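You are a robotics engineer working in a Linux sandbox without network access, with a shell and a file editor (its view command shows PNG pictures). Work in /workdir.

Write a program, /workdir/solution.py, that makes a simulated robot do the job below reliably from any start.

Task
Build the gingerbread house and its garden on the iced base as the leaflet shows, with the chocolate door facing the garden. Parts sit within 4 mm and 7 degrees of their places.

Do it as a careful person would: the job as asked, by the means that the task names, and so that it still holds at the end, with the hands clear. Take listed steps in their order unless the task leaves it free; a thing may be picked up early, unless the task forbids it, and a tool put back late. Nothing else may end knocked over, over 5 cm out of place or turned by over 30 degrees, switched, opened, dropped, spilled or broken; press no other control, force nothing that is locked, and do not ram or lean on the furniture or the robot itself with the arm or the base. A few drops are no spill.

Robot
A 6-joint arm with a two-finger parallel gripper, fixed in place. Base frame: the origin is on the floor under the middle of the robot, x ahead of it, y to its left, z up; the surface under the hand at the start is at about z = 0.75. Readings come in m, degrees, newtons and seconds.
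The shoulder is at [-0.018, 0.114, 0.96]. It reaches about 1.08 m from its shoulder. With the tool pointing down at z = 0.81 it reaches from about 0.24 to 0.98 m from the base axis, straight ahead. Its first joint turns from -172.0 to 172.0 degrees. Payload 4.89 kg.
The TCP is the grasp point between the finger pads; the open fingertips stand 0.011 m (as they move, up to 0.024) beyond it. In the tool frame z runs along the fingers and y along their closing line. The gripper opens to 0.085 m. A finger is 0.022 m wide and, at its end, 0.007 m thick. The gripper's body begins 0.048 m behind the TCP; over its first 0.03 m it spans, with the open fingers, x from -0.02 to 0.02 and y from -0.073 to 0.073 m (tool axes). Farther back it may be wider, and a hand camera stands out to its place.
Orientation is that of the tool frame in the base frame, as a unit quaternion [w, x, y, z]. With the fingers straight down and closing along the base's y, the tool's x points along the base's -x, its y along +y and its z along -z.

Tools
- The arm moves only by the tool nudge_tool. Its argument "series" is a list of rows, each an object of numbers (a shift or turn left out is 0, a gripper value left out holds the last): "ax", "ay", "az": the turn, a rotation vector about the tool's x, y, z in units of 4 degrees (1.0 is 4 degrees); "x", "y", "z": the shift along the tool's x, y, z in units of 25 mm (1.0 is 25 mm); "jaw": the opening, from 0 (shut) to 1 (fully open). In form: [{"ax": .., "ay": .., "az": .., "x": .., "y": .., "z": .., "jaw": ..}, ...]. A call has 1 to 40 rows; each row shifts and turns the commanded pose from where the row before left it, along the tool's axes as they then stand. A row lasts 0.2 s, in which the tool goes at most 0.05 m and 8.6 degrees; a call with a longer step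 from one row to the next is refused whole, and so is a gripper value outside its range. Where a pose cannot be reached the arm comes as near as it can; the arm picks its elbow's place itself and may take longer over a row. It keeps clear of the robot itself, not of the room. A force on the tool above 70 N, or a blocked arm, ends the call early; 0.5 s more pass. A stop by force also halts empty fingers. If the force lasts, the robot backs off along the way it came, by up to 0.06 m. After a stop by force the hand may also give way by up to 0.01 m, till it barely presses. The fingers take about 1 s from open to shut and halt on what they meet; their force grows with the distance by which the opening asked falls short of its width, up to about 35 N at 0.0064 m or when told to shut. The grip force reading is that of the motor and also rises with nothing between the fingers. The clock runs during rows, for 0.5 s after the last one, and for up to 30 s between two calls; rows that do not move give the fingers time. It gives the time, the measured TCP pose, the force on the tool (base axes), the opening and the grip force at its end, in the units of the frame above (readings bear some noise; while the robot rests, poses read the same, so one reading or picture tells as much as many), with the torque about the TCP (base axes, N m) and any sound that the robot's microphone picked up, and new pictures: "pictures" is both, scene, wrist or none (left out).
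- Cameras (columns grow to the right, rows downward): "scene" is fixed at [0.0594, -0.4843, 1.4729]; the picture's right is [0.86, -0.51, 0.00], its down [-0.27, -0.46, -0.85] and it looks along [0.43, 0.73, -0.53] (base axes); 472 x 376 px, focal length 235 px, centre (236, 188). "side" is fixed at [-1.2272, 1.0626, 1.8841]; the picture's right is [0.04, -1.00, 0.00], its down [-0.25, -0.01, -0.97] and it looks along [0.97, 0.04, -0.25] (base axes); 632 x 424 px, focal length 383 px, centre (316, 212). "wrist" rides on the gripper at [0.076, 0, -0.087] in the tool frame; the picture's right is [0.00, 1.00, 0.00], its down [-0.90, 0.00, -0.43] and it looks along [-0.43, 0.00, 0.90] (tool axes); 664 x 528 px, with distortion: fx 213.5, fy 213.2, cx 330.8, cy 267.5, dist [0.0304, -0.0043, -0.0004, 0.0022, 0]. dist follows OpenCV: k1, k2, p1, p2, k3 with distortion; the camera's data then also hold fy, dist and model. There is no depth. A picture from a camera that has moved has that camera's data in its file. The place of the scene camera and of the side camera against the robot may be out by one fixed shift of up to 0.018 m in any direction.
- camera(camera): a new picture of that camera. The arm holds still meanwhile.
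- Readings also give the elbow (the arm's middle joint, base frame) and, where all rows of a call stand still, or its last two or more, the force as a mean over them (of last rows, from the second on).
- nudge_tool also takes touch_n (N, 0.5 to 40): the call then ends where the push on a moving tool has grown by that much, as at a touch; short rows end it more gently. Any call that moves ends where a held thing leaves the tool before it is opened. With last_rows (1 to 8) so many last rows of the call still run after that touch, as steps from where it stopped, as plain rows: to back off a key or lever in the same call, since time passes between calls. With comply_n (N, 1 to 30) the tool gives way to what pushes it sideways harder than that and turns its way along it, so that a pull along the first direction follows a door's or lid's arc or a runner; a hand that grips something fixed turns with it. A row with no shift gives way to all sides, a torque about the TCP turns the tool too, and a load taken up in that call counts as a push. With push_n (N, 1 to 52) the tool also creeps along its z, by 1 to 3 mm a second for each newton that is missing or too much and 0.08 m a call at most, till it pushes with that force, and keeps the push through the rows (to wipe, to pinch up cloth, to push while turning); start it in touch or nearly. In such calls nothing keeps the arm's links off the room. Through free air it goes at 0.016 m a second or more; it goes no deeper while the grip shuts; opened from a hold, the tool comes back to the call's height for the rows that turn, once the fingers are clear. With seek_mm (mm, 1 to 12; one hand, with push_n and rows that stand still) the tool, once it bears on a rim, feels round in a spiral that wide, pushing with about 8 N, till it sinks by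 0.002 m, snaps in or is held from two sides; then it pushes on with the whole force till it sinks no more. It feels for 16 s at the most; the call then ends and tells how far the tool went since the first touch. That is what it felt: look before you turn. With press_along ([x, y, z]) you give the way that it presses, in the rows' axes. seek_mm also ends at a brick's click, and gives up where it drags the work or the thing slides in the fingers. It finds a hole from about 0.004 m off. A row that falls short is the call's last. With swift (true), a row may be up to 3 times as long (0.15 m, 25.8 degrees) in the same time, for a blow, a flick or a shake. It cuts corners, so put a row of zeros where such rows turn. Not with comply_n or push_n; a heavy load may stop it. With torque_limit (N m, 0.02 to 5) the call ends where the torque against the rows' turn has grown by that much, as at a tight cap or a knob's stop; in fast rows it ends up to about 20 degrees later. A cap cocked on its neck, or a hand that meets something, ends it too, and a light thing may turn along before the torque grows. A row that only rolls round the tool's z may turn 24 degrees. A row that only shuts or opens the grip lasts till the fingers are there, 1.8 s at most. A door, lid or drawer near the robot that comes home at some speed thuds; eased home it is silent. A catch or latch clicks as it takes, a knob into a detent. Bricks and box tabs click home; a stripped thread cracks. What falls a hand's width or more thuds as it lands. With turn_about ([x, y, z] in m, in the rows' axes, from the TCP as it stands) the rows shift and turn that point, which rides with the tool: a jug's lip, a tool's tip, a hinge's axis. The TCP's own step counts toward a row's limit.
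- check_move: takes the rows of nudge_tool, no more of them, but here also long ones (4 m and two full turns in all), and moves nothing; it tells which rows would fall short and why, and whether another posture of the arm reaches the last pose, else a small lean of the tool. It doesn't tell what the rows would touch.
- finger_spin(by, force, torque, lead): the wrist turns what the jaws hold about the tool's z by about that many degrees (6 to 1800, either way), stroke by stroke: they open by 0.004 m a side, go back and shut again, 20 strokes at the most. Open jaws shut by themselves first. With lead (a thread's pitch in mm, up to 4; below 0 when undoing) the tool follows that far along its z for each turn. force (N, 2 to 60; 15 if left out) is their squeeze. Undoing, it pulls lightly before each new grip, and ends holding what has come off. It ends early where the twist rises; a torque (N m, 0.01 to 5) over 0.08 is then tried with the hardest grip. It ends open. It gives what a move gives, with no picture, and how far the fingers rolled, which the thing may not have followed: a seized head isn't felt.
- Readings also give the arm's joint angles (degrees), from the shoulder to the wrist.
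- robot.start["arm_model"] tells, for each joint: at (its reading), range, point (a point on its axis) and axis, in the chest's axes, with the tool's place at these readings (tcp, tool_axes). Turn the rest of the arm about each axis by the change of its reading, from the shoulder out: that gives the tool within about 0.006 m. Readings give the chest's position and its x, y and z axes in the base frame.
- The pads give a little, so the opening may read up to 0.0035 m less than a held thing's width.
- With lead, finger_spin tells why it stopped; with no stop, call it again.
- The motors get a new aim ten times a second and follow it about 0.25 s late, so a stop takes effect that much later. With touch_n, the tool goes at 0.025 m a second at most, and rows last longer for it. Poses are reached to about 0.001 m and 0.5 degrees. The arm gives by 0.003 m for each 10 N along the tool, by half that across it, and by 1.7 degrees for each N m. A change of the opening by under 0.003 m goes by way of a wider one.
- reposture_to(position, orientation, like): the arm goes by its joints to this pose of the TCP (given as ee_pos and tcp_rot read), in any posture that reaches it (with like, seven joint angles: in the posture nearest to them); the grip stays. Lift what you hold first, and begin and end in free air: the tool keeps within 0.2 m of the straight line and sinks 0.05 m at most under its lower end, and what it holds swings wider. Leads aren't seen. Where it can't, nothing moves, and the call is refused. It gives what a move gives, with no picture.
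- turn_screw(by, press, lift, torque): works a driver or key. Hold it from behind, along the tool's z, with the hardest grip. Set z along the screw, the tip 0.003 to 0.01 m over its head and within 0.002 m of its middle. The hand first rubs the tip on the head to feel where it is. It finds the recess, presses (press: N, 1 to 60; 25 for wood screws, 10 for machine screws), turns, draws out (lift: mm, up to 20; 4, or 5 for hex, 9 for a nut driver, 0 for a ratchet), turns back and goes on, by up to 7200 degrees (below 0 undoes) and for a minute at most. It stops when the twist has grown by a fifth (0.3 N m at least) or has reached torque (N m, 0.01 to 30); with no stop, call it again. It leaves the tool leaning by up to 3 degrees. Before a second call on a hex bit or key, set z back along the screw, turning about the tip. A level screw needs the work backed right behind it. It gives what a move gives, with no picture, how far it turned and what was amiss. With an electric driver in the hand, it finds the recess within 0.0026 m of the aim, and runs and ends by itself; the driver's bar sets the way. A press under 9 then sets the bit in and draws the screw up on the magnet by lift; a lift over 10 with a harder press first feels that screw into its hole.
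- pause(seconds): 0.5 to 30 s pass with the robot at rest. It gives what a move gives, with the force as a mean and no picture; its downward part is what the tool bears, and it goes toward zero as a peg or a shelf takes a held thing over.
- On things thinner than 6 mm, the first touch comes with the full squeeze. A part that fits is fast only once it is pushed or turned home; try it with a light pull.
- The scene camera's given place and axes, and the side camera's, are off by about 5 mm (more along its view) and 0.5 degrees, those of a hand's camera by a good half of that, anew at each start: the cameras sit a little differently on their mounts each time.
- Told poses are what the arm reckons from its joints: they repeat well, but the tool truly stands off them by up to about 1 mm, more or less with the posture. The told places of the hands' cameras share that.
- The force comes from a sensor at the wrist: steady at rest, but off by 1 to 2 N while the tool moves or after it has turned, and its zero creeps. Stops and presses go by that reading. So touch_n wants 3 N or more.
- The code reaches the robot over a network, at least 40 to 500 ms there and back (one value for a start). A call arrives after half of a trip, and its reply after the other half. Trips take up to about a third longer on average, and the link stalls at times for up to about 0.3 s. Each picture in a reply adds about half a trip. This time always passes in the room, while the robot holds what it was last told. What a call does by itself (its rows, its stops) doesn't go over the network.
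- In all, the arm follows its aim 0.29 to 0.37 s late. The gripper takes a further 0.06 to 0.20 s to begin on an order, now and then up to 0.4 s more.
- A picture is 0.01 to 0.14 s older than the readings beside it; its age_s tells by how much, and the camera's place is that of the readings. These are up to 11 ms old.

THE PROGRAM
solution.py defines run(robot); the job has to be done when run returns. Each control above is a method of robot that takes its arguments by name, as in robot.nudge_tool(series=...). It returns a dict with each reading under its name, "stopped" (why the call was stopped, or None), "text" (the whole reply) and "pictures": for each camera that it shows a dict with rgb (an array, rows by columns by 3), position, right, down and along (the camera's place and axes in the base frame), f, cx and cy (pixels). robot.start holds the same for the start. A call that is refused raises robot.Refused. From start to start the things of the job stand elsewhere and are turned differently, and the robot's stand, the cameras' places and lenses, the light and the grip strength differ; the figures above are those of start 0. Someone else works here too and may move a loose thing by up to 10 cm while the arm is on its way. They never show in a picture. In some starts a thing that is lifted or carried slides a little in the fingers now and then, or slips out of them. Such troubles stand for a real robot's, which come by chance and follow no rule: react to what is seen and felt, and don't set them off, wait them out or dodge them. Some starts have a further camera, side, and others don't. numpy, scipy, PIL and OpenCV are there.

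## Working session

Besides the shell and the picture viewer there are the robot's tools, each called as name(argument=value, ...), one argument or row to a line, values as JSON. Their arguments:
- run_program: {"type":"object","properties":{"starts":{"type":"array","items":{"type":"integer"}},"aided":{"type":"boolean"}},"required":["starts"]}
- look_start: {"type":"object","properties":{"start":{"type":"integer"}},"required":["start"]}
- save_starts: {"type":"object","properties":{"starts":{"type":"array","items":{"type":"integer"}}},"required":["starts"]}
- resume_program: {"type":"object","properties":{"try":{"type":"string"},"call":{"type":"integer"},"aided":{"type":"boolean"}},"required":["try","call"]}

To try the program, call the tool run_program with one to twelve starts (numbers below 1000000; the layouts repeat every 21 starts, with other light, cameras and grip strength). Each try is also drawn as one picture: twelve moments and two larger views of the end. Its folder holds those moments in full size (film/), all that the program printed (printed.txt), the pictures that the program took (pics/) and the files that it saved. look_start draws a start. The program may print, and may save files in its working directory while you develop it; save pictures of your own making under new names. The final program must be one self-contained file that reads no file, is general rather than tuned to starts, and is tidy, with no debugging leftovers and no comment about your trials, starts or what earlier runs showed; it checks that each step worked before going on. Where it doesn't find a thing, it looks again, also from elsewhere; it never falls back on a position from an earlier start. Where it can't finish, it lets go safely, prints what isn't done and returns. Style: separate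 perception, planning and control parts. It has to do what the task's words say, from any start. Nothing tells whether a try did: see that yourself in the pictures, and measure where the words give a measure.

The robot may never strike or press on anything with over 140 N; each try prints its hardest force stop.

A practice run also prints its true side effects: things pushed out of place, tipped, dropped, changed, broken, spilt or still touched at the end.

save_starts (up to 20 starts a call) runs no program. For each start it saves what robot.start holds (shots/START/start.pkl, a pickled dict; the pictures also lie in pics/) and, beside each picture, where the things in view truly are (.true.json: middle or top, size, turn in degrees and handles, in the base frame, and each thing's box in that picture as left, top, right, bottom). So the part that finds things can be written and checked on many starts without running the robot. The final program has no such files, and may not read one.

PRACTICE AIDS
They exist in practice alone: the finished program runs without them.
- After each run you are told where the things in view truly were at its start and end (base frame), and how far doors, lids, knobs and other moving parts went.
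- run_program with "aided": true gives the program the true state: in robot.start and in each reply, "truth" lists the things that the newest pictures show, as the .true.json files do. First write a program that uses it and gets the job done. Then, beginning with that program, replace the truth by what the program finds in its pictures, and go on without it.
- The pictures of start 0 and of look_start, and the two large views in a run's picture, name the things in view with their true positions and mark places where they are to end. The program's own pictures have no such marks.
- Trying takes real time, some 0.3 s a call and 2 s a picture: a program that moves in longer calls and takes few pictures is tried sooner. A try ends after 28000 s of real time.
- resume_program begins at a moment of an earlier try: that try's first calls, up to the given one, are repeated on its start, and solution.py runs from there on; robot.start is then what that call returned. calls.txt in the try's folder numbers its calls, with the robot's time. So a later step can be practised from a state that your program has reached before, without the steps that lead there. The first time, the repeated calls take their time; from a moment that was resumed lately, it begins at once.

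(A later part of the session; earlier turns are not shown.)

```bash
cd /workdir && cat src/35_parts.py
```

```text
# ---------------------------------------------------------------------------------------- the parts

def likeness(colours, tint):
    """How well the colours match a tint, given as shares of red and green (0 to 1)."""
    shares = (colours[..., :2] + 1) / (colours.sum(-1, keepdims=True) + 3)
    grey = np.array([1 / 3, 1 / 3])
    way = np.subtract(tint, grey)
    depth = (shares - grey) @ way / (way @ way)
    aside = np.abs(cross2(shares - grey, way)) / (way @ way) / np.maximum(depth, 0.5)
    return np.clip((depth - 0.5) / 0.25, 0, 1) * np.clip((0.3 - aside) / 0.12, 0, 1)


def traces(shot, shape, pose, others, grazing=0.2):
    """The contour samples of a shape that show in the shot, in the shape's frame."""
    contours = shape.contours(apply(inv(pose), shot.eye), grazing)
    seen = shot.sees(apply(pose, contours[0] + 0.3 * MM * contours[2]), [(shape, pose), *others])
    return [column[seen] for column in contours]


def flanks(shot, samples, poses, reach):
    """For each pose, the colours just inside and just outside the contour samples."""
    points, along, out, _ = samples
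    placed = apply(poses, points)
    pixels, normals = shot.normals(placed, apply(poses, points + along) - placed)
    outward = shot.project(apply(poses, points + out * 0.1 * MM)) - pixels
    normals *= np.sign((outward * normals).sum(-1, keepdims=True)) * reach
    return shot.sample(pixels - normals), shot.sample(pixels + normals)


def contrast(a, b):
    return np.tanh(np.abs(a - b).sum(-1) / (0.15 * (a + b).sum(-1) + 15))


def refine(shots, shape, place, start, slack, others):
    """Fits the numbers v of the pose place(v) to nearby edges; also gives the share of the rim that they bear out."""
    def misfit(v):
        pose = place(v)
        return np.concatenate([((shot.project(apply(pose, points)) - found) * normals).sum(1)
                               for shot, points, found, normals, _ in matches])

    v = start
    for reach in (3, 2, 1.5):
        pose, matches, expected = place(v), [], 0
        for shot in shots:
            points, along, _, rim = traces(shot, shape, pose, others)
            if len(points) < 4:
                continue
            pixels, normals = shot.normals(apply(pose, points), along @ pose[:3, :3].T)
            found, strength = shot.find_edges(pixels, normals, reach)
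            good = strength > 2.5
            matches.append((shot, points[good], found[good], normals[good], rim[good]))
            expected += rim.sum()
        if expected < 4:
            return v, 0.0
        v = solve(misfit, v, slack, reach / 4)
    return v, ((np.abs(misfit(v)) < 0.8) & np.concatenate([match[4] for match in matches])).sum() / expected


def tinted(shot, kind, pose, others):
    """The share of the part's visible rim that has the kind's tint."""
    samples = traces(shot, kind.shape, pose, others)
    if samples[3].sum() < 4:
        return 0.0
    return likeness(flanks(shot, samples, pose[None], 2.5)[0][0, samples[3]], kind.tint).mean()


def fit(shots, kind, guess, slack, others=(), pivot=None):
    """The pose of a part near a guess and how well the shots bear it out (0 to 1).

    `slack` is how far the pose may be off, as six numbers in the axes of `pivot` (the part's own if left out)."""
    pivot = guess if pivot is None else pivot
    slack, rest = np.array(slack, float), inv(pivot) @ guess
    place = lambda v: pivot @ step(v) @ rest

    def merits(moves, reach):
        total = np.zeros(len(moves))
        for shot in shots:
            samples = traces(shot, kind.shape, pivot @ moves[0] @ rest, others)
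            if len(samples[0]):
                inner, outer = flanks(shot, samples, pivot @ moves @ rest, reach)
                colouring = likeness(inner, kind.tint) - 0.5 * likeness(outer, kind.tint)
                total += (contrast(inner, outer) + 0.5 * samples[3] * colouring).sum(1)
        return total

    v, support = refine(shots, kind.shape, place, hunt(merits, slack), slack, others)
    return place(v), support * min(1.0, max(tinted(shot, kind, place(v), others) for shot in shots) / 0.3)


def level_at(kind, pose):
    return shift(*(pose @ kind.shape.middle)[:3, 3])


def aim_stick(shots, middle, tilts, others):
    """The pose of a pop with its ball at `middle`, and how clearly the shots show its stick (0 to 1).

    Unless it stands in a socket, the stick is sought at these tilts, as a white ridge of the right length."""
    standing = in_socket(middle, others[0][1])
    if standing is not None:
        return standing, 1.0
    tilts, bearings = np.radians(grid(tilts, np.arange(0, 360, 1.5))).T
    ways = np.c_[np.sin(tilts) * np.cos(bearings), np.sin(tilts) * np.sin(bearings), -np.cos(tilts)]
    lengths = np.r_[np.linspace(15, 47, 14), 53, 55, 57] * MM
    axis, on_stick = middle + ways[:, None] * lengths[:, None], lengths < STICK
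    ridge, count = 0, 0
    for shot in shots:
        across, pixels = unit(np.cross(ways[:, None], axis - shot.eye)) * MM, shot.project(axis)
        covered = shot.mask([(BALL.shape, shift(*middle)), *others[2:]], 0)
        seen = shot.framed(pixels) & (shot.sample(pixels, covered, cv2.INTER_NEAREST) == 0)
        profile = np.array([shot.sample(shot.project(axis + side * across)) + 1 for side in (-4.5, -3, -1, 0, 1, 3, 4.5)])
        tint = np.abs(profile[3] / profile[3].mean(-1, keepdims=True) - [1.02, 1, 0.97]).sum(-1)
        light = np.log(profile.mean(-1))
        rise = light[[2, 4]].mean(0) + light[2:5].max(0) - 2 * np.maximum(light[:2].min(0), light[5:].min(0))
        ridge += (np.tanh(np.maximum(rise, 0) / 0.35) * np.clip(1.5 - 6 * tint, 0, 1) * seen) @ np.where(on_stick, 1, -1)
        count += seen[:, on_stick].sum(1)
    clearness = ridge / np.maximum(count, 7 * len(shots))
    best = np.argmax(clearness - 0.3 * np.abs(ways[:, 2] + POP_LYING[2, 2]))
    return shift(*middle) @ swing([0, 0, -1], ways[best]), min(1.0, clearness[best] / 0.3)


def confirm(shot, kind, pose, others):
    """The pose of a resting part that is expected at `pose`, and how well the shot bears it out."""
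    body = BALL if kind is POP else kind
    slack, pivot = (kind.stray, pose) if stands(pose) else ((2, 2, 0.6, 0.6, 0.6, 2), level_at(body, pose))
    found, support = fit([shot], body, pose, slack, others, pivot)
    if support < 0.75:
        wider = fit([shot], body, pose, np.multiply(slack, [3.5, 2.5, 1, 1, 1, 2.5]), others, pivot)
        found, support = max((found, support), wider, key=lambda entry: entry[1])
    if kind is POP:
        found, clearness = aim_stick([shot], found[:3, 3], [angle_between(pose[:3, 2], [0, 0, 1])], others)
        support *= clearness
    return settled(kind, found), support


def door_strength(shot, pose, others):
    """How much less red than its surroundings a gable's -y face is where a door would be (0 to 1)."""
    def redness(xs):
        points = apply(pose, grid(xs, [-6], np.arange(12, 31, 3)) * MM)
        points = points[shot.sees(points, others)]
        if len(points) < 9:
            return np.nan
        colours = shot.sample(shot.project(points))
        return np.median((colours[:, 0] - colours[:, 2]) / (colours.sum(1) + 10))

    flanking = redness([-32, -29, -26, -23, 23, 26, 29, 32])
    return np.nan_to_num(1 - redness(np.arange(-8, 9, 2)) / flanking) if flanking > 0.15 else 0.0


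# --------------------------------------------------------------------------------- parts gone astray

def find_balls(shot):
    """Rough middles of the cake pops' balls in the shot, from their sizes in it."""
    pink = (likeness(cv2.GaussianBlur(shot.rgb, (0, 0), 1), POP.tint) > 0.4).astype(np.uint8)
    pink = cv2.morphologyEx(pink, cv2.MORPH_OPEN, np.ones((5, 5), np.uint8))
    middles = []
    for blob in cv2.findContours(pink, cv2.RETR_EXTERNAL, cv2.CHAIN_APPROX_NONE)[0]:
        rays = shot.rays(blob[:, 0])
        facing = swing([0, 0, 1], rays.mean(0))
        flat = (apply(inv(facing), rays)[:, :2] * 1000).astype(np.float32)
        middle, radius = cv2.minEnclosingCircle(flat)
        if cv2.contourArea(flat) > 0.45 * np.pi * radius ** 2:
            ray = apply(facing, unit(np.array([*middle, 1000])))
            middles.append(shot.eye + ray * BALL_RADIUS / (radius / 1000 + 0.3 / shot.focal[0]))
    return [middle for middle in middles if -0.05 < middle[2] < 0.07]


def locate_pop(shots, middle, others):
    """The pose of a resting pop whose ball is near `middle`, and how well the shots bear it out."""
    near = [ball for shot in shots[1:] for ball in spot_part(shot, POP, others) if np.linalg.norm(ball - middle) < 0.06]
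    sight = swing([0, 0, 1], unit(middle - shots[0].eye))
    pose, support = max((fit(shots, BALL, shift(*ball), (3, 3, 8, 0.01, 0.01, 0.01), others, shift(*ball) @ sight)
                         for ball in [middle, *near[:2]]), key=lambda found: found[1])
    if not TABLE < pose[2, 3] < STICK:
        return pose, 0.0
    pose, clearness = aim_stick(shots, pose[:3, 3], np.arange(19, 113, 3), others)
    return pose, support * clearness


def evidence(shot, kind, others):
    """For each pixel: 1 where it has the kind's tint and no known thing explains it, -1 where it lacks it, else 0."""
    blurred = cv2.GaussianBlur(shot.rgb, (0, 0), 1)
    tint = (likeness(blurred, kind.tint) > 0.5).astype(np.uint8)
    unknown = shot.mask([thing for thing in others if thing[0] not in (BASE, FIXTURES)], 2)
    if kind is FENCE:        # it has the colour of the table
        places = shot.ground(grid(*map(np.arange, tint.shape))[:, ::-1], BOARD)
        unknown |= (np.abs(places[:, :2] - [0, -0.02]) > [0.376, 0.166]).any(1).reshape(tint.shape)
    gaps = cv2.getStructuringElement(cv2.MORPH_ELLIPSE, (19, 19) if kind is CANDY else (5, 5))
    tint = binary_fill_holes(cv2.morphologyEx(tint * (1 - unknown), cv2.MORPH_CLOSE, gaps))
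    return np.where(tint, 1, unknown - 1.0).astype(np.float32)


def spot_part(shot, kind, others):
    """Rough places where the shot may show a part of this kind that is not among the others."""
    if kind is POP:
        known = [pose[:3, 3] - shot.eye for shape, pose in others if shape is POP.shape]
        return [middle for middle in find_balls(shot)
                if all(np.linalg.norm(np.cross(ball, unit(middle - shot.eye))) > BALL_RADIUS for ball in known)]
    blobs = cv2.morphologyEx((evidence(shot, kind, others) > 0).astype(np.uint8), cv2.MORPH_OPEN, np.ones((3, 3), np.uint8))
    _, _, stats, middles = cv2.connectedComponentsWithStats(blobs)
    order = [i + 1 for i in np.argsort(-stats[1:, cv2.CC_STAT_AREA])[:2] if stats[i + 1, cv2.CC_STAT_AREA] > 120]
    places = [shot.ground(middles[i], 0)[0] for i in order]
    return [place for place in places if (np.abs(place[:2]) < [0.45, 0.27]).all()]


def silhouette_poses(shots, kind, middle, others):
    """Distinct poses near `middle` in which the part best covers the evidence of the shots."""
    random, centred = np.random.default_rng(0), inv(kind.shape.middle)
    points, areas = np.vstack([solid.patches(kind.shape.size / 9) for solid in kind.shape.solids]).swapaxes(0, 1)
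    maps = [evidence(shot, kind, others) for shot in shots]

    def merits(poses, blur):
        placed = apply(poses @ centred, points).astype(np.float32)
        normals, total = apply(poses @ centred, points + areas) - placed, 0
        for shot, signs in zip(shots, maps):
            sight = shot.eye - placed
            spans = np.maximum((sight * normals).sum(-1), 0) / (sight ** 2).sum(-1) ** 1.5
            total += (spans * shot.sample(shot.project(placed), cv2.GaussianBlur(signs, (0, 0), blur))).sum(1)
        sunk = np.maximum(BOARD - 3 * MM - placed[..., 2].min(1), 0)
        return total - np.abs(total) * sunk / 0.05

    starts = steps(np.c_[random.normal(0, 18, (3000, 3)) + [0, 0, 10], np.zeros((3000, 3))])
    starts[:, :3, :3] = Rotation.random(len(starts), random_state=0).as_matrix()
    stances = [*kind.stances, turn(x=180)]
    for pose in starts[::2]:
        pose[:3, :3] = (turn(z=random.uniform(0, 360)) @ stances[random.integers(len(stances))])[:3, :3]
    starts = shift(*middle) @ starts
    elite = starts[np.argsort(-merits(starts, 5))[:96]]
    for count, scatter in zip((96, 96, 48, 48, 24, 24, 24, 12, 12, 12), np.geomspace(10, 1.2, 10)):
        moves = random.normal(0, scatter, (count, 30, 6)) * [0.6, 0.6, 0.6, 1, 1, 1] * (np.arange(30) > 0)[:, None]
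        tries = np.repeat(elite[:count], 30, 0) @ steps(moves.reshape(-1, 6))
        merit = merits(tries, 0.5 + scatter / 3).reshape(count, 30)
        elite = tries[np.arange(count) * 30 + merit.argmax(1)][np.argsort(-merit.max(1))]
    twins = [np.eye(4), turn(z=180)]
    distinct = []
    for pose in [*elite[:1], elite[0] @ turn(x=180), elite[0] @ turn(y=180), *elite[1:]]:
        if all(apart(pose @ twin, other)[1] > 15 for other in distinct for twin in twins):
            distinct.append(pose)
    return [pose @ centred for pose in distinct[:4]]


def locate_part(shots, kind, middle, others):
    """The pose of a part that lies anyhow near `middle`, and how well the shots bear it out."""
    if kind is POP:
        pose, support = locate_pop(shots, middle, others)
    else:
        pose, support = max((fit(shots, kind, guess, (2.5, 2.5, 5, 4, 4, 3), others, level_at(kind, guess))
                             for guess in silhouette_poses(shots, kind, middle, others)), key=lambda found: found[1])
    return settled(kind, pose), support


# ---------------------------------------------------------------------------------- the part in hand

class Tracing:
    """The edges of a held part as one shot shows them.  Of a plate that is seen edge-on, only those across it count."""

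    def __init__(self, shot, kind, held):
        self.kind, pose, shot = kind, shot.tool @ held, shot.past_fingers()
        points, along, _, _ = traces(shot, kind.shape, pose, [(FIXTURES, np.eye(4))], 0.02)
        placed = apply(pose, points)
        found, strength = shot.find_edges(*shot.normals(placed, along @ pose[:3, :3].T), 6 if kind is ROOF else 2.5)
        placed = shot.eye + shot.rays(found) * np.linalg.norm(placed - shot.eye, axis=1, keepdims=True)
        self.points, self.along = apply(inv(pose), placed), along
        first, second = likeness(self.flanks(shot, pose[None], 2.5)[:, 0], kind.tint)
        along = self.along = along * np.where(first >= second, 1, -1)[:, None]
        inner = np.minimum(first, second) > 0.6        # whether the part shows on both sides
        keep = (strength > 2) & (np.maximum(first, second) > 0.6)
        if kind in PLATES and abs(held[1, 1]) > 0.9:
            pixels, normals = self.pixels(shot, pose)
            inner |= ~shot.sees(shot.eye + shot.rays(pixels - 2.5 * normals), [(kind.shape, pose)])
            keep &= np.abs(along[:, 1]) > 0.9
        self.points, self.along, self.inner = self.points[keep], along[keep], inner[keep]
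        self.learn_shading(shot, pose)

    def pixels(self, shot, poses):
        placed = apply(poses, self.points)
        return shot.normals(placed, apply(poses, self.points + self.along) - placed)

    def flanks(self, shot, poses, reach):
        pixels, normals = self.pixels(shot, poses)
        return shot.sample([pixels + reach * normals, pixels - reach * normals])

    def learn_shading(self, shot, pose):
        first, second = np.log(self.flanks(shot, pose[None], 1.5)[:, 0] + 8).mean(-1)
        self.shading = np.tanh((first - second) / 0.05)

    def agreement(self, shot, poses, reach=1.5):
        """For each pose, how well the shot shows the edges there (0 to 1)."""
        first, second = np.log(self.flanks(shot, poses, reach) + 8)
        sides = self.flanks(shot, poses, reach + 1)
        (on, off), black = likeness(sides, self.kind.tint), sides[1].sum(-1) < 50
        inner = np.tanh((first - second).mean(-1) / 0.07) * self.shading * np.maximum(off, black)
        outer = np.tanh(np.linalg.norm(first - second, axis=-1) / 0.35) * (1 - off / 2)
        return (on * np.where(self.inner, inner, outer)).sum(1) / (np.where(self.inner, self.shading ** 2, 1).sum() + 1e-6)

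    def search(self, shot, pose, pivot, slack):
        """The pose near the given one that agrees best; `slack` is in the axes of `pivot`."""
        rest = inv(pivot) @ pose
        v = hunt(lambda moves, reach: 30 * self.agreement(shot, pivot @ moves @ rest, reach), slack, 4000)
        pixels, normals = self.pixels(shot, pivot @ step(v) @ rest)
        found, strength = shot.find_edges(pixels, normals, 2)
        misfit = lambda v: ((self.pixels(shot, pivot @ step(v) @ rest)[0] - found) * normals).sum(1)[strength > 2]
        return pivot @ step(solve(misfit, v, slack, 0.5)) @ rest

    def follow(self, shot, held):
        """The part's pose in the tool frame, and how well the shot bears it out.

        The simplest account is believed unless another is clearly better: the part has not moved; it has sunk; it
        has moved anyhow.  A ball shows too little of its distance, so a pop is only followed along its stick."""
        pads, pose, lengthwise = shot.tool @ shift(z=12 * MM), shot.tool @ held, (0.1, 0.1, 10, 0.01, 0.01, 0.01)
        accounts = [(pose, lengthwise)] if self.kind is POP else [(shift(*pads[:3, 3]), lengthwise), (pads, self.kind.slide)]
        best = held, self.agreement(shot, pose[None])[0]
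        for pivot, slack in accounts:
            if best[1] < 0.7:
                slid = self.search(shot, pose, pivot, np.array(slack))
                support = self.agreement(shot, slid[None])[0]
                note("   follow", round(best[1], 2), six(inv(pads) @ slid @ inv(held) @ shift(z=12*MM)), round(support, 2))
                if support > best[1] + 0.2:
                    best = inv(shot.tool) @ slid, support
        if best[1] > 0.5:
            self.learn_shading(shot, shot.tool @ best[0])
        return best


def follow_pop(shot, held, others):
    """Like Tracing.follow.  A ball shows too little of its distance to be followed freely, so the accounts are: the
    pop has slid along its stick and swung sideways; it has also sunk."""
    shot = shot.past_fingers(gripper(0.026))
    best = held, fit([shot], POP, shot.tool @ held, [0.01] * 6, others)[1]
    for way, sideways, gain in ((held[:3, 2], 4, 0.08), (shot.tool[2, :3], 0.5, 0.12)):
        pivot = shot.tool @ shift(*held[:3, 3]) @ turn(y=bearing(way[[2, 0]]))
        pose, support = fit([shot], POP, shot.tool @ best[0], (0.2, 0.2, 4, sideways, 0.5, 0.01), others, pivot)
        note("   follow", round(best[1], 2), six(inv(shot.tool @ best[0]) @ pose), round(support, 2))
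        if support > best[1] + gain:
            best = inv(shot.tool) @ pose, support
    return best
```

```bash
cd /workdir && cat src/40_planning.py src/50_control.py
```

```text
# ======================================================================================== planning

class Trouble(Exception):
    """A step did not work."""


class Hopeless(Exception):
    """A part is past saving."""


class Kinematics:
    """The arm's joints, from the model in the first reading.  Poses are in the robot's frame."""

    def __init__(self, start):
        model = start["arm_model"]
        real = np.any(model["axis"], axis=1)
        self.points = np.add(model["point"], start["chest position"])[real]
        self.axes, self.rest, self.limits = (np.array(model[key])[real] for key in ("axis", "at", "range"))
        self.tool = reading_pose(start)

    def forward(self, angles):
        """The tool's pose, and each joint's point and axis."""
        T, joints = np.eye(4), []
        for point, axis, change in zip(self.points, self.axes, angles - self.rest):
            joints.append((apply(T, point), T[:3, :3] @ axis))
            T = T @ shift(*point) @ turn(*axis * change) @ shift(*-point)
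        return T @ self.tool, *np.swapaxes(joints, 0, 1)

    def inverse(self, pose, reserve=0.0):
        """The joint angles for a pose, or None if they do not keep `reserve` away from their limits."""
        angles = self.rest.copy()
        for _ in range(40):
            tool, points, axes = self.forward(angles)
            error = np.r_[pose[:3, 3] - tool[:3, 3], np.radians(rotvec(pose @ inv(tool)))]
            if np.linalg.norm(error) < 1e-6:
                angles[-1] = wrap(angles[-1])
                return angles if (np.abs(angles - self.limits.mean(1)) < np.ptp(self.limits, 1) / 2 - reserve).all() else None
            jacobian = np.c_[np.cross(axes, tool[:3, 3] - points), axes].T
            change = np.degrees(np.linalg.lstsq(jacobian, error, rcond=1e-3)[0])
            angles += change / max(1.0, np.abs(change).max() / 25)
            angles[2] = max(angles[2], 1.0)      # the elbow stays bent the same way
        return None

    def glide(self, start, end, stride, swivel):
        """Poses on the way to `end`: the TCP goes straight, and the tool turns as the joints would turn it."""
        distance, angle = apart(start, end)
        if distance < stride and angle < swivel:
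            return [end]
        a, b = self.inverse(start, -5), self.inverse(end, -5)
        if a is None or b is None:
            raise Trouble("the arm does not reach there")
        turned = lambda count: [self.forward(angles)[0] for angles in np.linspace(a, b, count + 1)]
        rate = 8 * max(apart(p, q)[1] for p, q in pairwise(turned(8)))
        poses = turned(int(max(distance / stride, rate / swivel)) + 1)
        for pose, point in zip(poses, np.linspace(start[:3, 3], end[:3, 3], len(poses))):
            pose[:3, 3] = point
        return poses[1:-1] + [end]


def raised(pose, height):
    return shift(z=max(0.0, height - pose[2, 3])) @ pose


def legs(route, length):
    """The route in pieces of about this length; a degree of turning counts as a millimetre and a half."""
    progress = np.cumsum([0, *(np.dot(apart(a, b), [1, 1.5 * MM]) for a, b in pairwise(route))])
    pieces = progress * np.ceil(progress[-1] / length) // (progress[-1] + MM)
    return np.split(np.array(route), np.flatnonzero(np.diff(pieces)) + 1)


def nudge(misses):
    """Where to aim after so many misses, along and across in leeways: a spiral round the reckoned place."""
    angle = np.radians(137.5) * (misses - 1)
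    return np.sqrt(misses % 12) * np.array([0.6 * np.cos(angle), 0.3 * np.sin(angle)])


@dataclass
class Plan:
    """How to take a part up, and where to set it down if it cannot go straight to its place."""
    grip: Grip
    opening: float
    cost: float
    rest: np.ndarray = None


class Planner:
    """Chooses grips, seats and routes that keep the hand clear of the things, given as (shape, pose), the base and
    the fixtures first."""

    RISKS = {12: 0, 7: 0, 4: 4, 2: 11, 1: 16}    # the cost of each margin, in millimetres
    DETOUR = 16                                  # the cost of setting a part down on the way
    CORNER, SIZE = np.array([-700, -600]), np.array([1400, 1200])    # of the height maps, whose cells are millimetres
    BENDS = grid((0, -0.12, 0.12), (0, -0.12, -0.24, 0.12), [0])

    def __init__(self, kinematics, kit, things):
        self.kinematics, self.kit = kinematics, kit
        (_, base), _, *things = things
        self.floor, heights = (np.full(self.SIZE, level, np.float32) for level in (TABLE, -1.0))
        levels = [(oblong(0, -20, 760, 340), np.eye(4), BOARD), (oblong(0, 0, 240, 250), base, 0.0)]
        levels += [(outline, base, SLOT) for outline in BASE_SLOTS] + [(outline, base, 0.8 * MM) for outline in BASE_PATH]
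        levels += [(fixture.corners / MM, np.eye(4), fixture.far) for fixture in FIXTURES.solids]
        for outline, pose, level in levels:
            corners = self.cells(apply(pose, np.insert(outline, 2, 0, axis=1) * MM))
            cv2.fillConvexPoly(self.floor, np.array(corners[::-1], np.int32).T.copy(), level)
        for shape, pose in [*things, (LEAFLET, np.eye(4))]:
            points = apply(pose, shape.skin)
            np.maximum.at(heights, self.cells(points), points[:, 2])
        widen = lambda relief, by: cv2.dilate(relief, cv2.getStructuringElement(cv2.MORPH_ELLIPSE, (2 * by + 1,) * 2))
        self.hollows = -widen(-self.floor, 4)
        self.reliefs = {margin: np.maximum(widen(self.floor, margin) + 0.8 * MM, widen(heights, margin) + margin * MM / 2)
                        for margin in self.RISKS}

    def cells(self, points):
        return tuple(np.moveaxis(np.clip(np.round(points[..., :2] / MM).astype(int) - self.CORNER, 0, self.SIZE - 1), -1, 0))

    def overlap(self, points, margin):
        """How far the points would have to rise to be clear by the margin."""
        return (self.reliefs[margin][self.cells(points)] - points[..., 2]).max(-1)

    def body(self, tool, opening, reserve):
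        """Points on the hand and the wrist; None if the pose is not in reach with this reserve (1 is ample, 0 none)."""
        angles = self.kinematics.inverse(self.kit @ tool, 7 * reserve)
        if angles is None:
            return None
        joints = self.kinematics.forward(angles)[1]
        wrist = [*apply(inv(self.kit), joints[3:5]), apply(tool, [0, 0, -WRIST_LENGTH])]
        points = np.vstack([apply(tool, gripper(opening).skin), apply(tool, CAMERA_BODY.skin),
                            *(joint + WRIST_JOINT for joint in wrist)])
        off_own_body = np.linalg.norm((joints[3] - joints[0])[:2]) > 0.162 + 0.018 * reserve
        return points if off_own_body and points[:, 0].max() < ROOM_WALL - 0.014 * reserve else None

    def room(self, tool, opening):
        """The margin in millimetres that the hand has there and on its way in and out; -1 if that is out of reach."""
        if tool[2, 2] > -0.52:
            return -1
        if self.overlap(apply(tool, gripper(opening).skin), 1) > 0:
            return 0
        margin = max(self.RISKS)
        for distance, reserve in ((0, 1), (0.05, 0.7)):
            points = self.body(withdrawn(tool, distance), opening, reserve)
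            if points is None:
                return -1
            margin = next((less for less in self.RISKS if less <= margin and self.overlap(points, less) <= 0), 0)
        return margin

    def viewpoint(self, view):
        """The view, raised or drawn toward the middle of the work till the arm can take it."""
        inward = unit(np.array([0, -0.04, view[2, 3]]) - view[:3, 3])
        for pull, rise in sorted(grid(np.arange(12), np.arange(5)), key=sum):
            if self.room(shift(*inward * 0.02 * pull + [0, 0, 0.025 * rise]) @ view, 0.04) >= 7:
                return shift(*inward * 0.02 * pull + [0, 0, 0.025 * rise]) @ view
        raise Trouble("there is no room to look")

    def route(self, start, end, opening, load=None, clearance=10 * MM):
        """Waypoints that lead over everything.  A load, given as points in the tool frame, is kept low, so it is
        rather taken round things than over them."""
        stride, swivel, margin = (20 * MM, 6.5, 12) if load is None else (7 * MM, 4, 7)
        line = inv(self.kit) @ np.array([self.kit @ start, *self.kinematics.glide(self.kit @ start, self.kit @ end, stride, swivel)])
        share = np.linspace(0, 1, len(line))[:, None]
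        scale = min(1.0, apart(start, end)[0] / 0.25)
        ways = [steps(np.c_[3 * share * (1 - share) * ((1 - share) * a + share * b) * scale / MM, 0 * share * a]) @ line
                for a, b in product(self.BENDS, self.BENDS)]
        run = lambda way: np.r_[0, np.linalg.norm(np.diff(way[:, :2, 3], axis=0), axis=1).cumsum()]

        def cost(way):
            if load is None:
                return run(way)[-1]
            points = apply(way, load[::7])
            heights = points[..., 2].min(1) + self.overlap(points, 12) - BOARD
            off_board = np.maximum(-0.15 - points[..., 1].mean(1), 0)
            return np.diff(run(way)) @ (1 + (heights + 3 * off_board)[1:] / 0.03) + 5 * np.diff(run(way)).max()

        for way in sorted(ways, key=cost)[:60]:
            needs = []
            for tool, gone in zip(way, run(way)):
                points = self.body(tool, opening, 0 if gone > 0.04 else -1)
                if points is None:
                    break
                points = points if load is None else np.vstack([points, apply(tool, load)])
                needs.append(tool[2, 3] + self.overlap(points, margin) + clearance)
            else:
                if load is None:
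                    way[:, 2, 3] = np.maximum(way[:, 2, 3], max(needs))
                    return [*way[:-1:2], way[-1], end]
                needs[0], needs[-1] = max(needs[0], start[2, 3]), max(needs[-1], end[2, 3])
                way[:, 2, 3] = (maximum_filter1d(needs, 3) - 2 * np.abs(run(way)[:, None] - run(way))).max(1)
                return [*way, end]
        raise Trouble("there is no way there")

    def options(self, part, pose, grips):
        """The plans for taking a part at this pose with these grips, the best first."""
        plans = []
        for grip in grips:
            tool = pose @ grip.tool
            cost = grip.cost + abs(wrap(heading_of(tool) - 80)) / 90 + 6 * part.failed.count(grip)
            for play, tightness in ((12, 0), (7, 2.5), (5, 5)):
                opening = grip.pinch.opening(play)
                margin = self.room(tool, opening)
                if margin > 0:
                    plans.append(Plan(grip, opening, cost + tightness + self.RISKS[margin]))
                if margin < 0 or margin >= 7:
                    break
        return sorted(plans, key=lambda plan: plan.cost)

    def free_places(self, kind, turned, spots, margin):
        """The poses at those spots where a part that is turned so can rest, with this margin all round."""
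        turned = turned @ inv(kind.shape.middle)
        turned = shift(z=-apply(turned, kind.shape.skin)[:, 2].min()) @ turned
        points = spots[:, None] + apply(turned, kind.shape.skin[::3])
        levels = self.floor[self.cells(points)].max(1)
        borne = (levels[:, None] - self.hollows[self.cells(points)] < MM).mean(1)
        even = borne >= (0.7 if kind in PLATES and abs(turned[2, 1]) > 0.9 else 1)
        free = even & (levels >= BOARD - MM) & (self.overlap(points, margin) < levels + 2 * MM)
        return [shift(*spot[:2], level) @ turned for spot, level in zip(spots[free], levels[free])]

    def resting_places(self, kind, pose):
        """Free level places for a part in each of its stances, the most open and the nearest first."""
        spots = grid(np.arange(-0.33, 0.28, 0.03), np.arange(-0.165, 0.11, 0.025), [0])
        around = np.insert(ring(0, 0, 0.1, 8) + ring(0, 0, 0.2, 12), 2, 0, axis=1)
        crowding = np.maximum(self.reliefs[12][self.cells(spots[:, None] + around)] - BOARD, 0).mean(1)
        spots = spots[np.argsort(crowding + 0.06 * np.linalg.norm(spots - pose[:3, 3], axis=1))]
        places = [entry for stance, yaw in product(kind.stances, range(0, 360, 45))
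                  for entry in enumerate(self.free_places(kind, turn(z=yaw) @ stance, spots, 7)[:12:2])]
        return [place for _, place in sorted(places, key=lambda entry: entry[0])]

    def landing(self, kind, pose, grip):
        """The nearest place to stand a plate that is at this pose, with room for the hand and for some error."""
        spots = grid(np.arange(-0.35, 0.3, 0.008), np.arange(-0.17, 0.13, 0.008), [0])
        yaw = bearing(pose[:3, 0])
        places = [place for way in {yaw, yaw // 90 * 90, yaw // 90 * 90 + 90}
                  for place in self.free_places(kind, turn(z=way), spots, 12)]
        for place in sorted(places, key=lambda place: np.dot(apart(place, pose), [1, MM])):
            if self.room(shift(z=-6 * MM) @ place @ grip.tool, grip.pinch.opening(12)) >= 7:
                return place
        raise Trouble("there is no room to set it down")

    def detour(self, part, pose):
        """The first move on the shortest way from an awkward pose to one from which the part can go to its place."""
        grips, places = part.kind.grips, self.resting_places(part.kind, pose)
        fits = lru_cache(None)(lambda i, grip: self.room(places[i] @ grip.tool, grip.pinch.opening(12)) >= 4)
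        options, onward = self.options(part, pose, grips), [grip for grip in grips if grip.final and grip.cost < 2]
        for _ in range(3):
            useful = [i for i in range(len(places)) if any(fits(i, grip) for grip in onward)]
            for plan, i in product(options, useful):
                if fits(i, plan.grip):
                    return replace(plan, cost=plan.cost + self.DETOUR, rest=places[i])
            onward = [grip for grip in grips if grip.cost < 2 and any(fits(i, grip) for i in useful)]
        return None

    def take(self, part, seats):
        """The best plan for taking a part up."""
        grips = [grip for grip in part.kind.grips if grip.final and ready(part.kind, part.pose)]
        plans = self.options(part, part.pose, grips)[:8]
        for plan in plans:
            margin = max(self.room(seat @ plan.grip.tool, plan.grip.pinch.opening(7)) for seat in seats)
            plan.cost += self.RISKS.get(margin, 30) / 2
        plans = sorted(plans, key=lambda plan: plan.cost)[:1]
        if not plans or plans[0].cost > self.DETOUR + 8:
            plans += filter(None, [self.detour(part, part.pose)])
        if not plans:
            raise Hopeless("there is no room to grip it")
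        return min(plans, key=lambda plan: plan.cost)

    def seat(self, seats, held, opening):
        """The seat that leaves the hand most room and lets the camera see the base."""
        def merit(seat):
            tool = seat @ inv(held)
            room = self.room(tool, opening)
            view = np.cos(np.radians(heading_of(tool) - bearing([0, 0.06, 0] - seat[:3, 3])))
            return -np.inf if room < 0 else room + 3 * view

        best = max(seats, key=merit)
        if merit(best) == -np.inf:
            raise Trouble("its place is out of reach")
        return best


# ========================================================================================= control

class Arm:
    """Moves the tool through poses in the kit frame and keeps the newest readings."""

    def __init__(self, robot):
        self.robot, self.reply, self.rig = robot, robot.start, Rig()
        self.kinematics = Kinematics(robot.start)
        self.commanded = reading_pose(robot.start)
        self.lost = False                # whether a held thing was reported to have left the fingers

    @property
    def pose(self):
        return inv(self.rig.kit) @ reading_pose(self.reply)

    @property
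    def opening(self):
        return self.reply["width"]

    def shot(self):
        if "wrist" not in (self.reply.get("pictures") or {}):
            self.reply = {**self.reply, **self.robot.camera(camera="wrist")}
        return Shot(self.reply, self.rig)

    def nudge(self, rows, **options):
        try:
            self.reply = self.robot.nudge_tool(series=rows, **options)
        except self.robot.Refused as refusal:
            raise Trouble(f"a move was refused ({refusal})") from refusal
        self.lost |= "left the tool" in (self.reply["stopped"] or "")
        if self.reply["stopped"]:
            self.commanded = reading_pose(self.reply)
        return not self.reply["stopped"]

    def move(self, *poses, stride=0.04, swivel=7.0, opening=None, look=False, **options):
        """Goes through the poses, at most `stride` and `swivel` to a row; tells whether nothing stopped it."""
        path = [self.commanded]
        for pose in poses:
            path += self.kinematics.glide(path[-1], self.rig.kit @ pose, stride, swivel)
        steps = [inv(a) @ b for a, b in pairwise(path + path[-1:] * 2)]
        rows = [dict(zip(("x", "y", "z", "ax", "ay", "az"), map(float, np.r_[d[:3, 3] / 0.025, rotvec(d) / 4])))
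                for d in steps]
        if opening is not None:
            rows[0]["jaw"] = float(opening / FULL_OPENING)
        for first in range(0, len(rows), 40):
            if look and first + 40 >= len(rows):
                options["pictures"] = "wrist"
            if not self.nudge(rows[first:first + 40], **options):
                return False
        reached = reading_pose(self.reply)
        if apart(path[0], path[-1])[0] > 10 * MM:
            path[-1] = path[-1] @ turn(*rotvec(inv(path[-1]) @ reached) / 3)
        self.commanded = shift(*reached[:3, 3] - path[-1][:3, 3]) @ path[-1]
        return apart(path[-1], reached)[0] < 6 * MM

    def align(self, pose, points, way):
        """Comes to the pose along `way` again and again, till the points (tool frame) stand a hair from their aims.

        The arm moves in steps of about a millimetre, so each coming ends a little differently."""
        aim = pose
        for count in range(14):
            self.move(shift(*-2 * MM * way) @ aim, aim)
            errors = apply(self.pose, points) - apply(pose, points)
            if np.linalg.norm(np.cross(errors, way), axis=1).max() < (0.33 + 0.025 * count) * MM:
                break
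            aim = shift(*self.pose[:3, 3] - pose[:3, 3] - errors.mean(0)) @ pose
        note("   align", count, errors.mean(0) * 1000, np.linalg.norm(np.cross(errors, way), axis=1).max() * 1000)

    def advance(self, offset, **options):
        """Shifts the tool from where it is."""
        return self.move(shift(*offset) @ inv(self.rig.kit) @ self.commanded, **options)

    def grip(self, *openings):
        self.nudge([{"jaw": float(opening / FULL_OPENING)} for opening in openings])

    def holds(self, pinch, force):
        """Whether the fingers are on the part with this force; a close call is settled by more readings."""
        readings = [self.reply["gripper_force"]]
        while force and abs(np.mean(readings) - force) < 0.5 and len(readings) < 4:
            readings.append(self.robot.pause(seconds=0.5)["gripper_force"])
        return self.opening <= pinch.snug * MM and np.mean(readings) >= force

    def squeeze(self, pinch):
        """Closes on a part till it is held well; tells whether it is.

        The fingers end up to a millimetre off what is asked.  Asking for less could crush a frail part, so
        they open a little and close again instead."""
        for count in range(12):
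            self.grip(*[pinch.opening(4 + count * 2.3 % 3)] * (count > 0), pinch.asked * MM)
            if "crash" in self.reply["text"]:
                raise Hopeless("it broke")
            if self.opening < (pinch.width - 2.5) * MM and self.reply["gripper_force"] < pinch.firm / 2:
                break
            if self.holds(pinch, pinch.firm * min(1, 1.4 - count / 15)):
                self.lost = False
                return True
        return False
```

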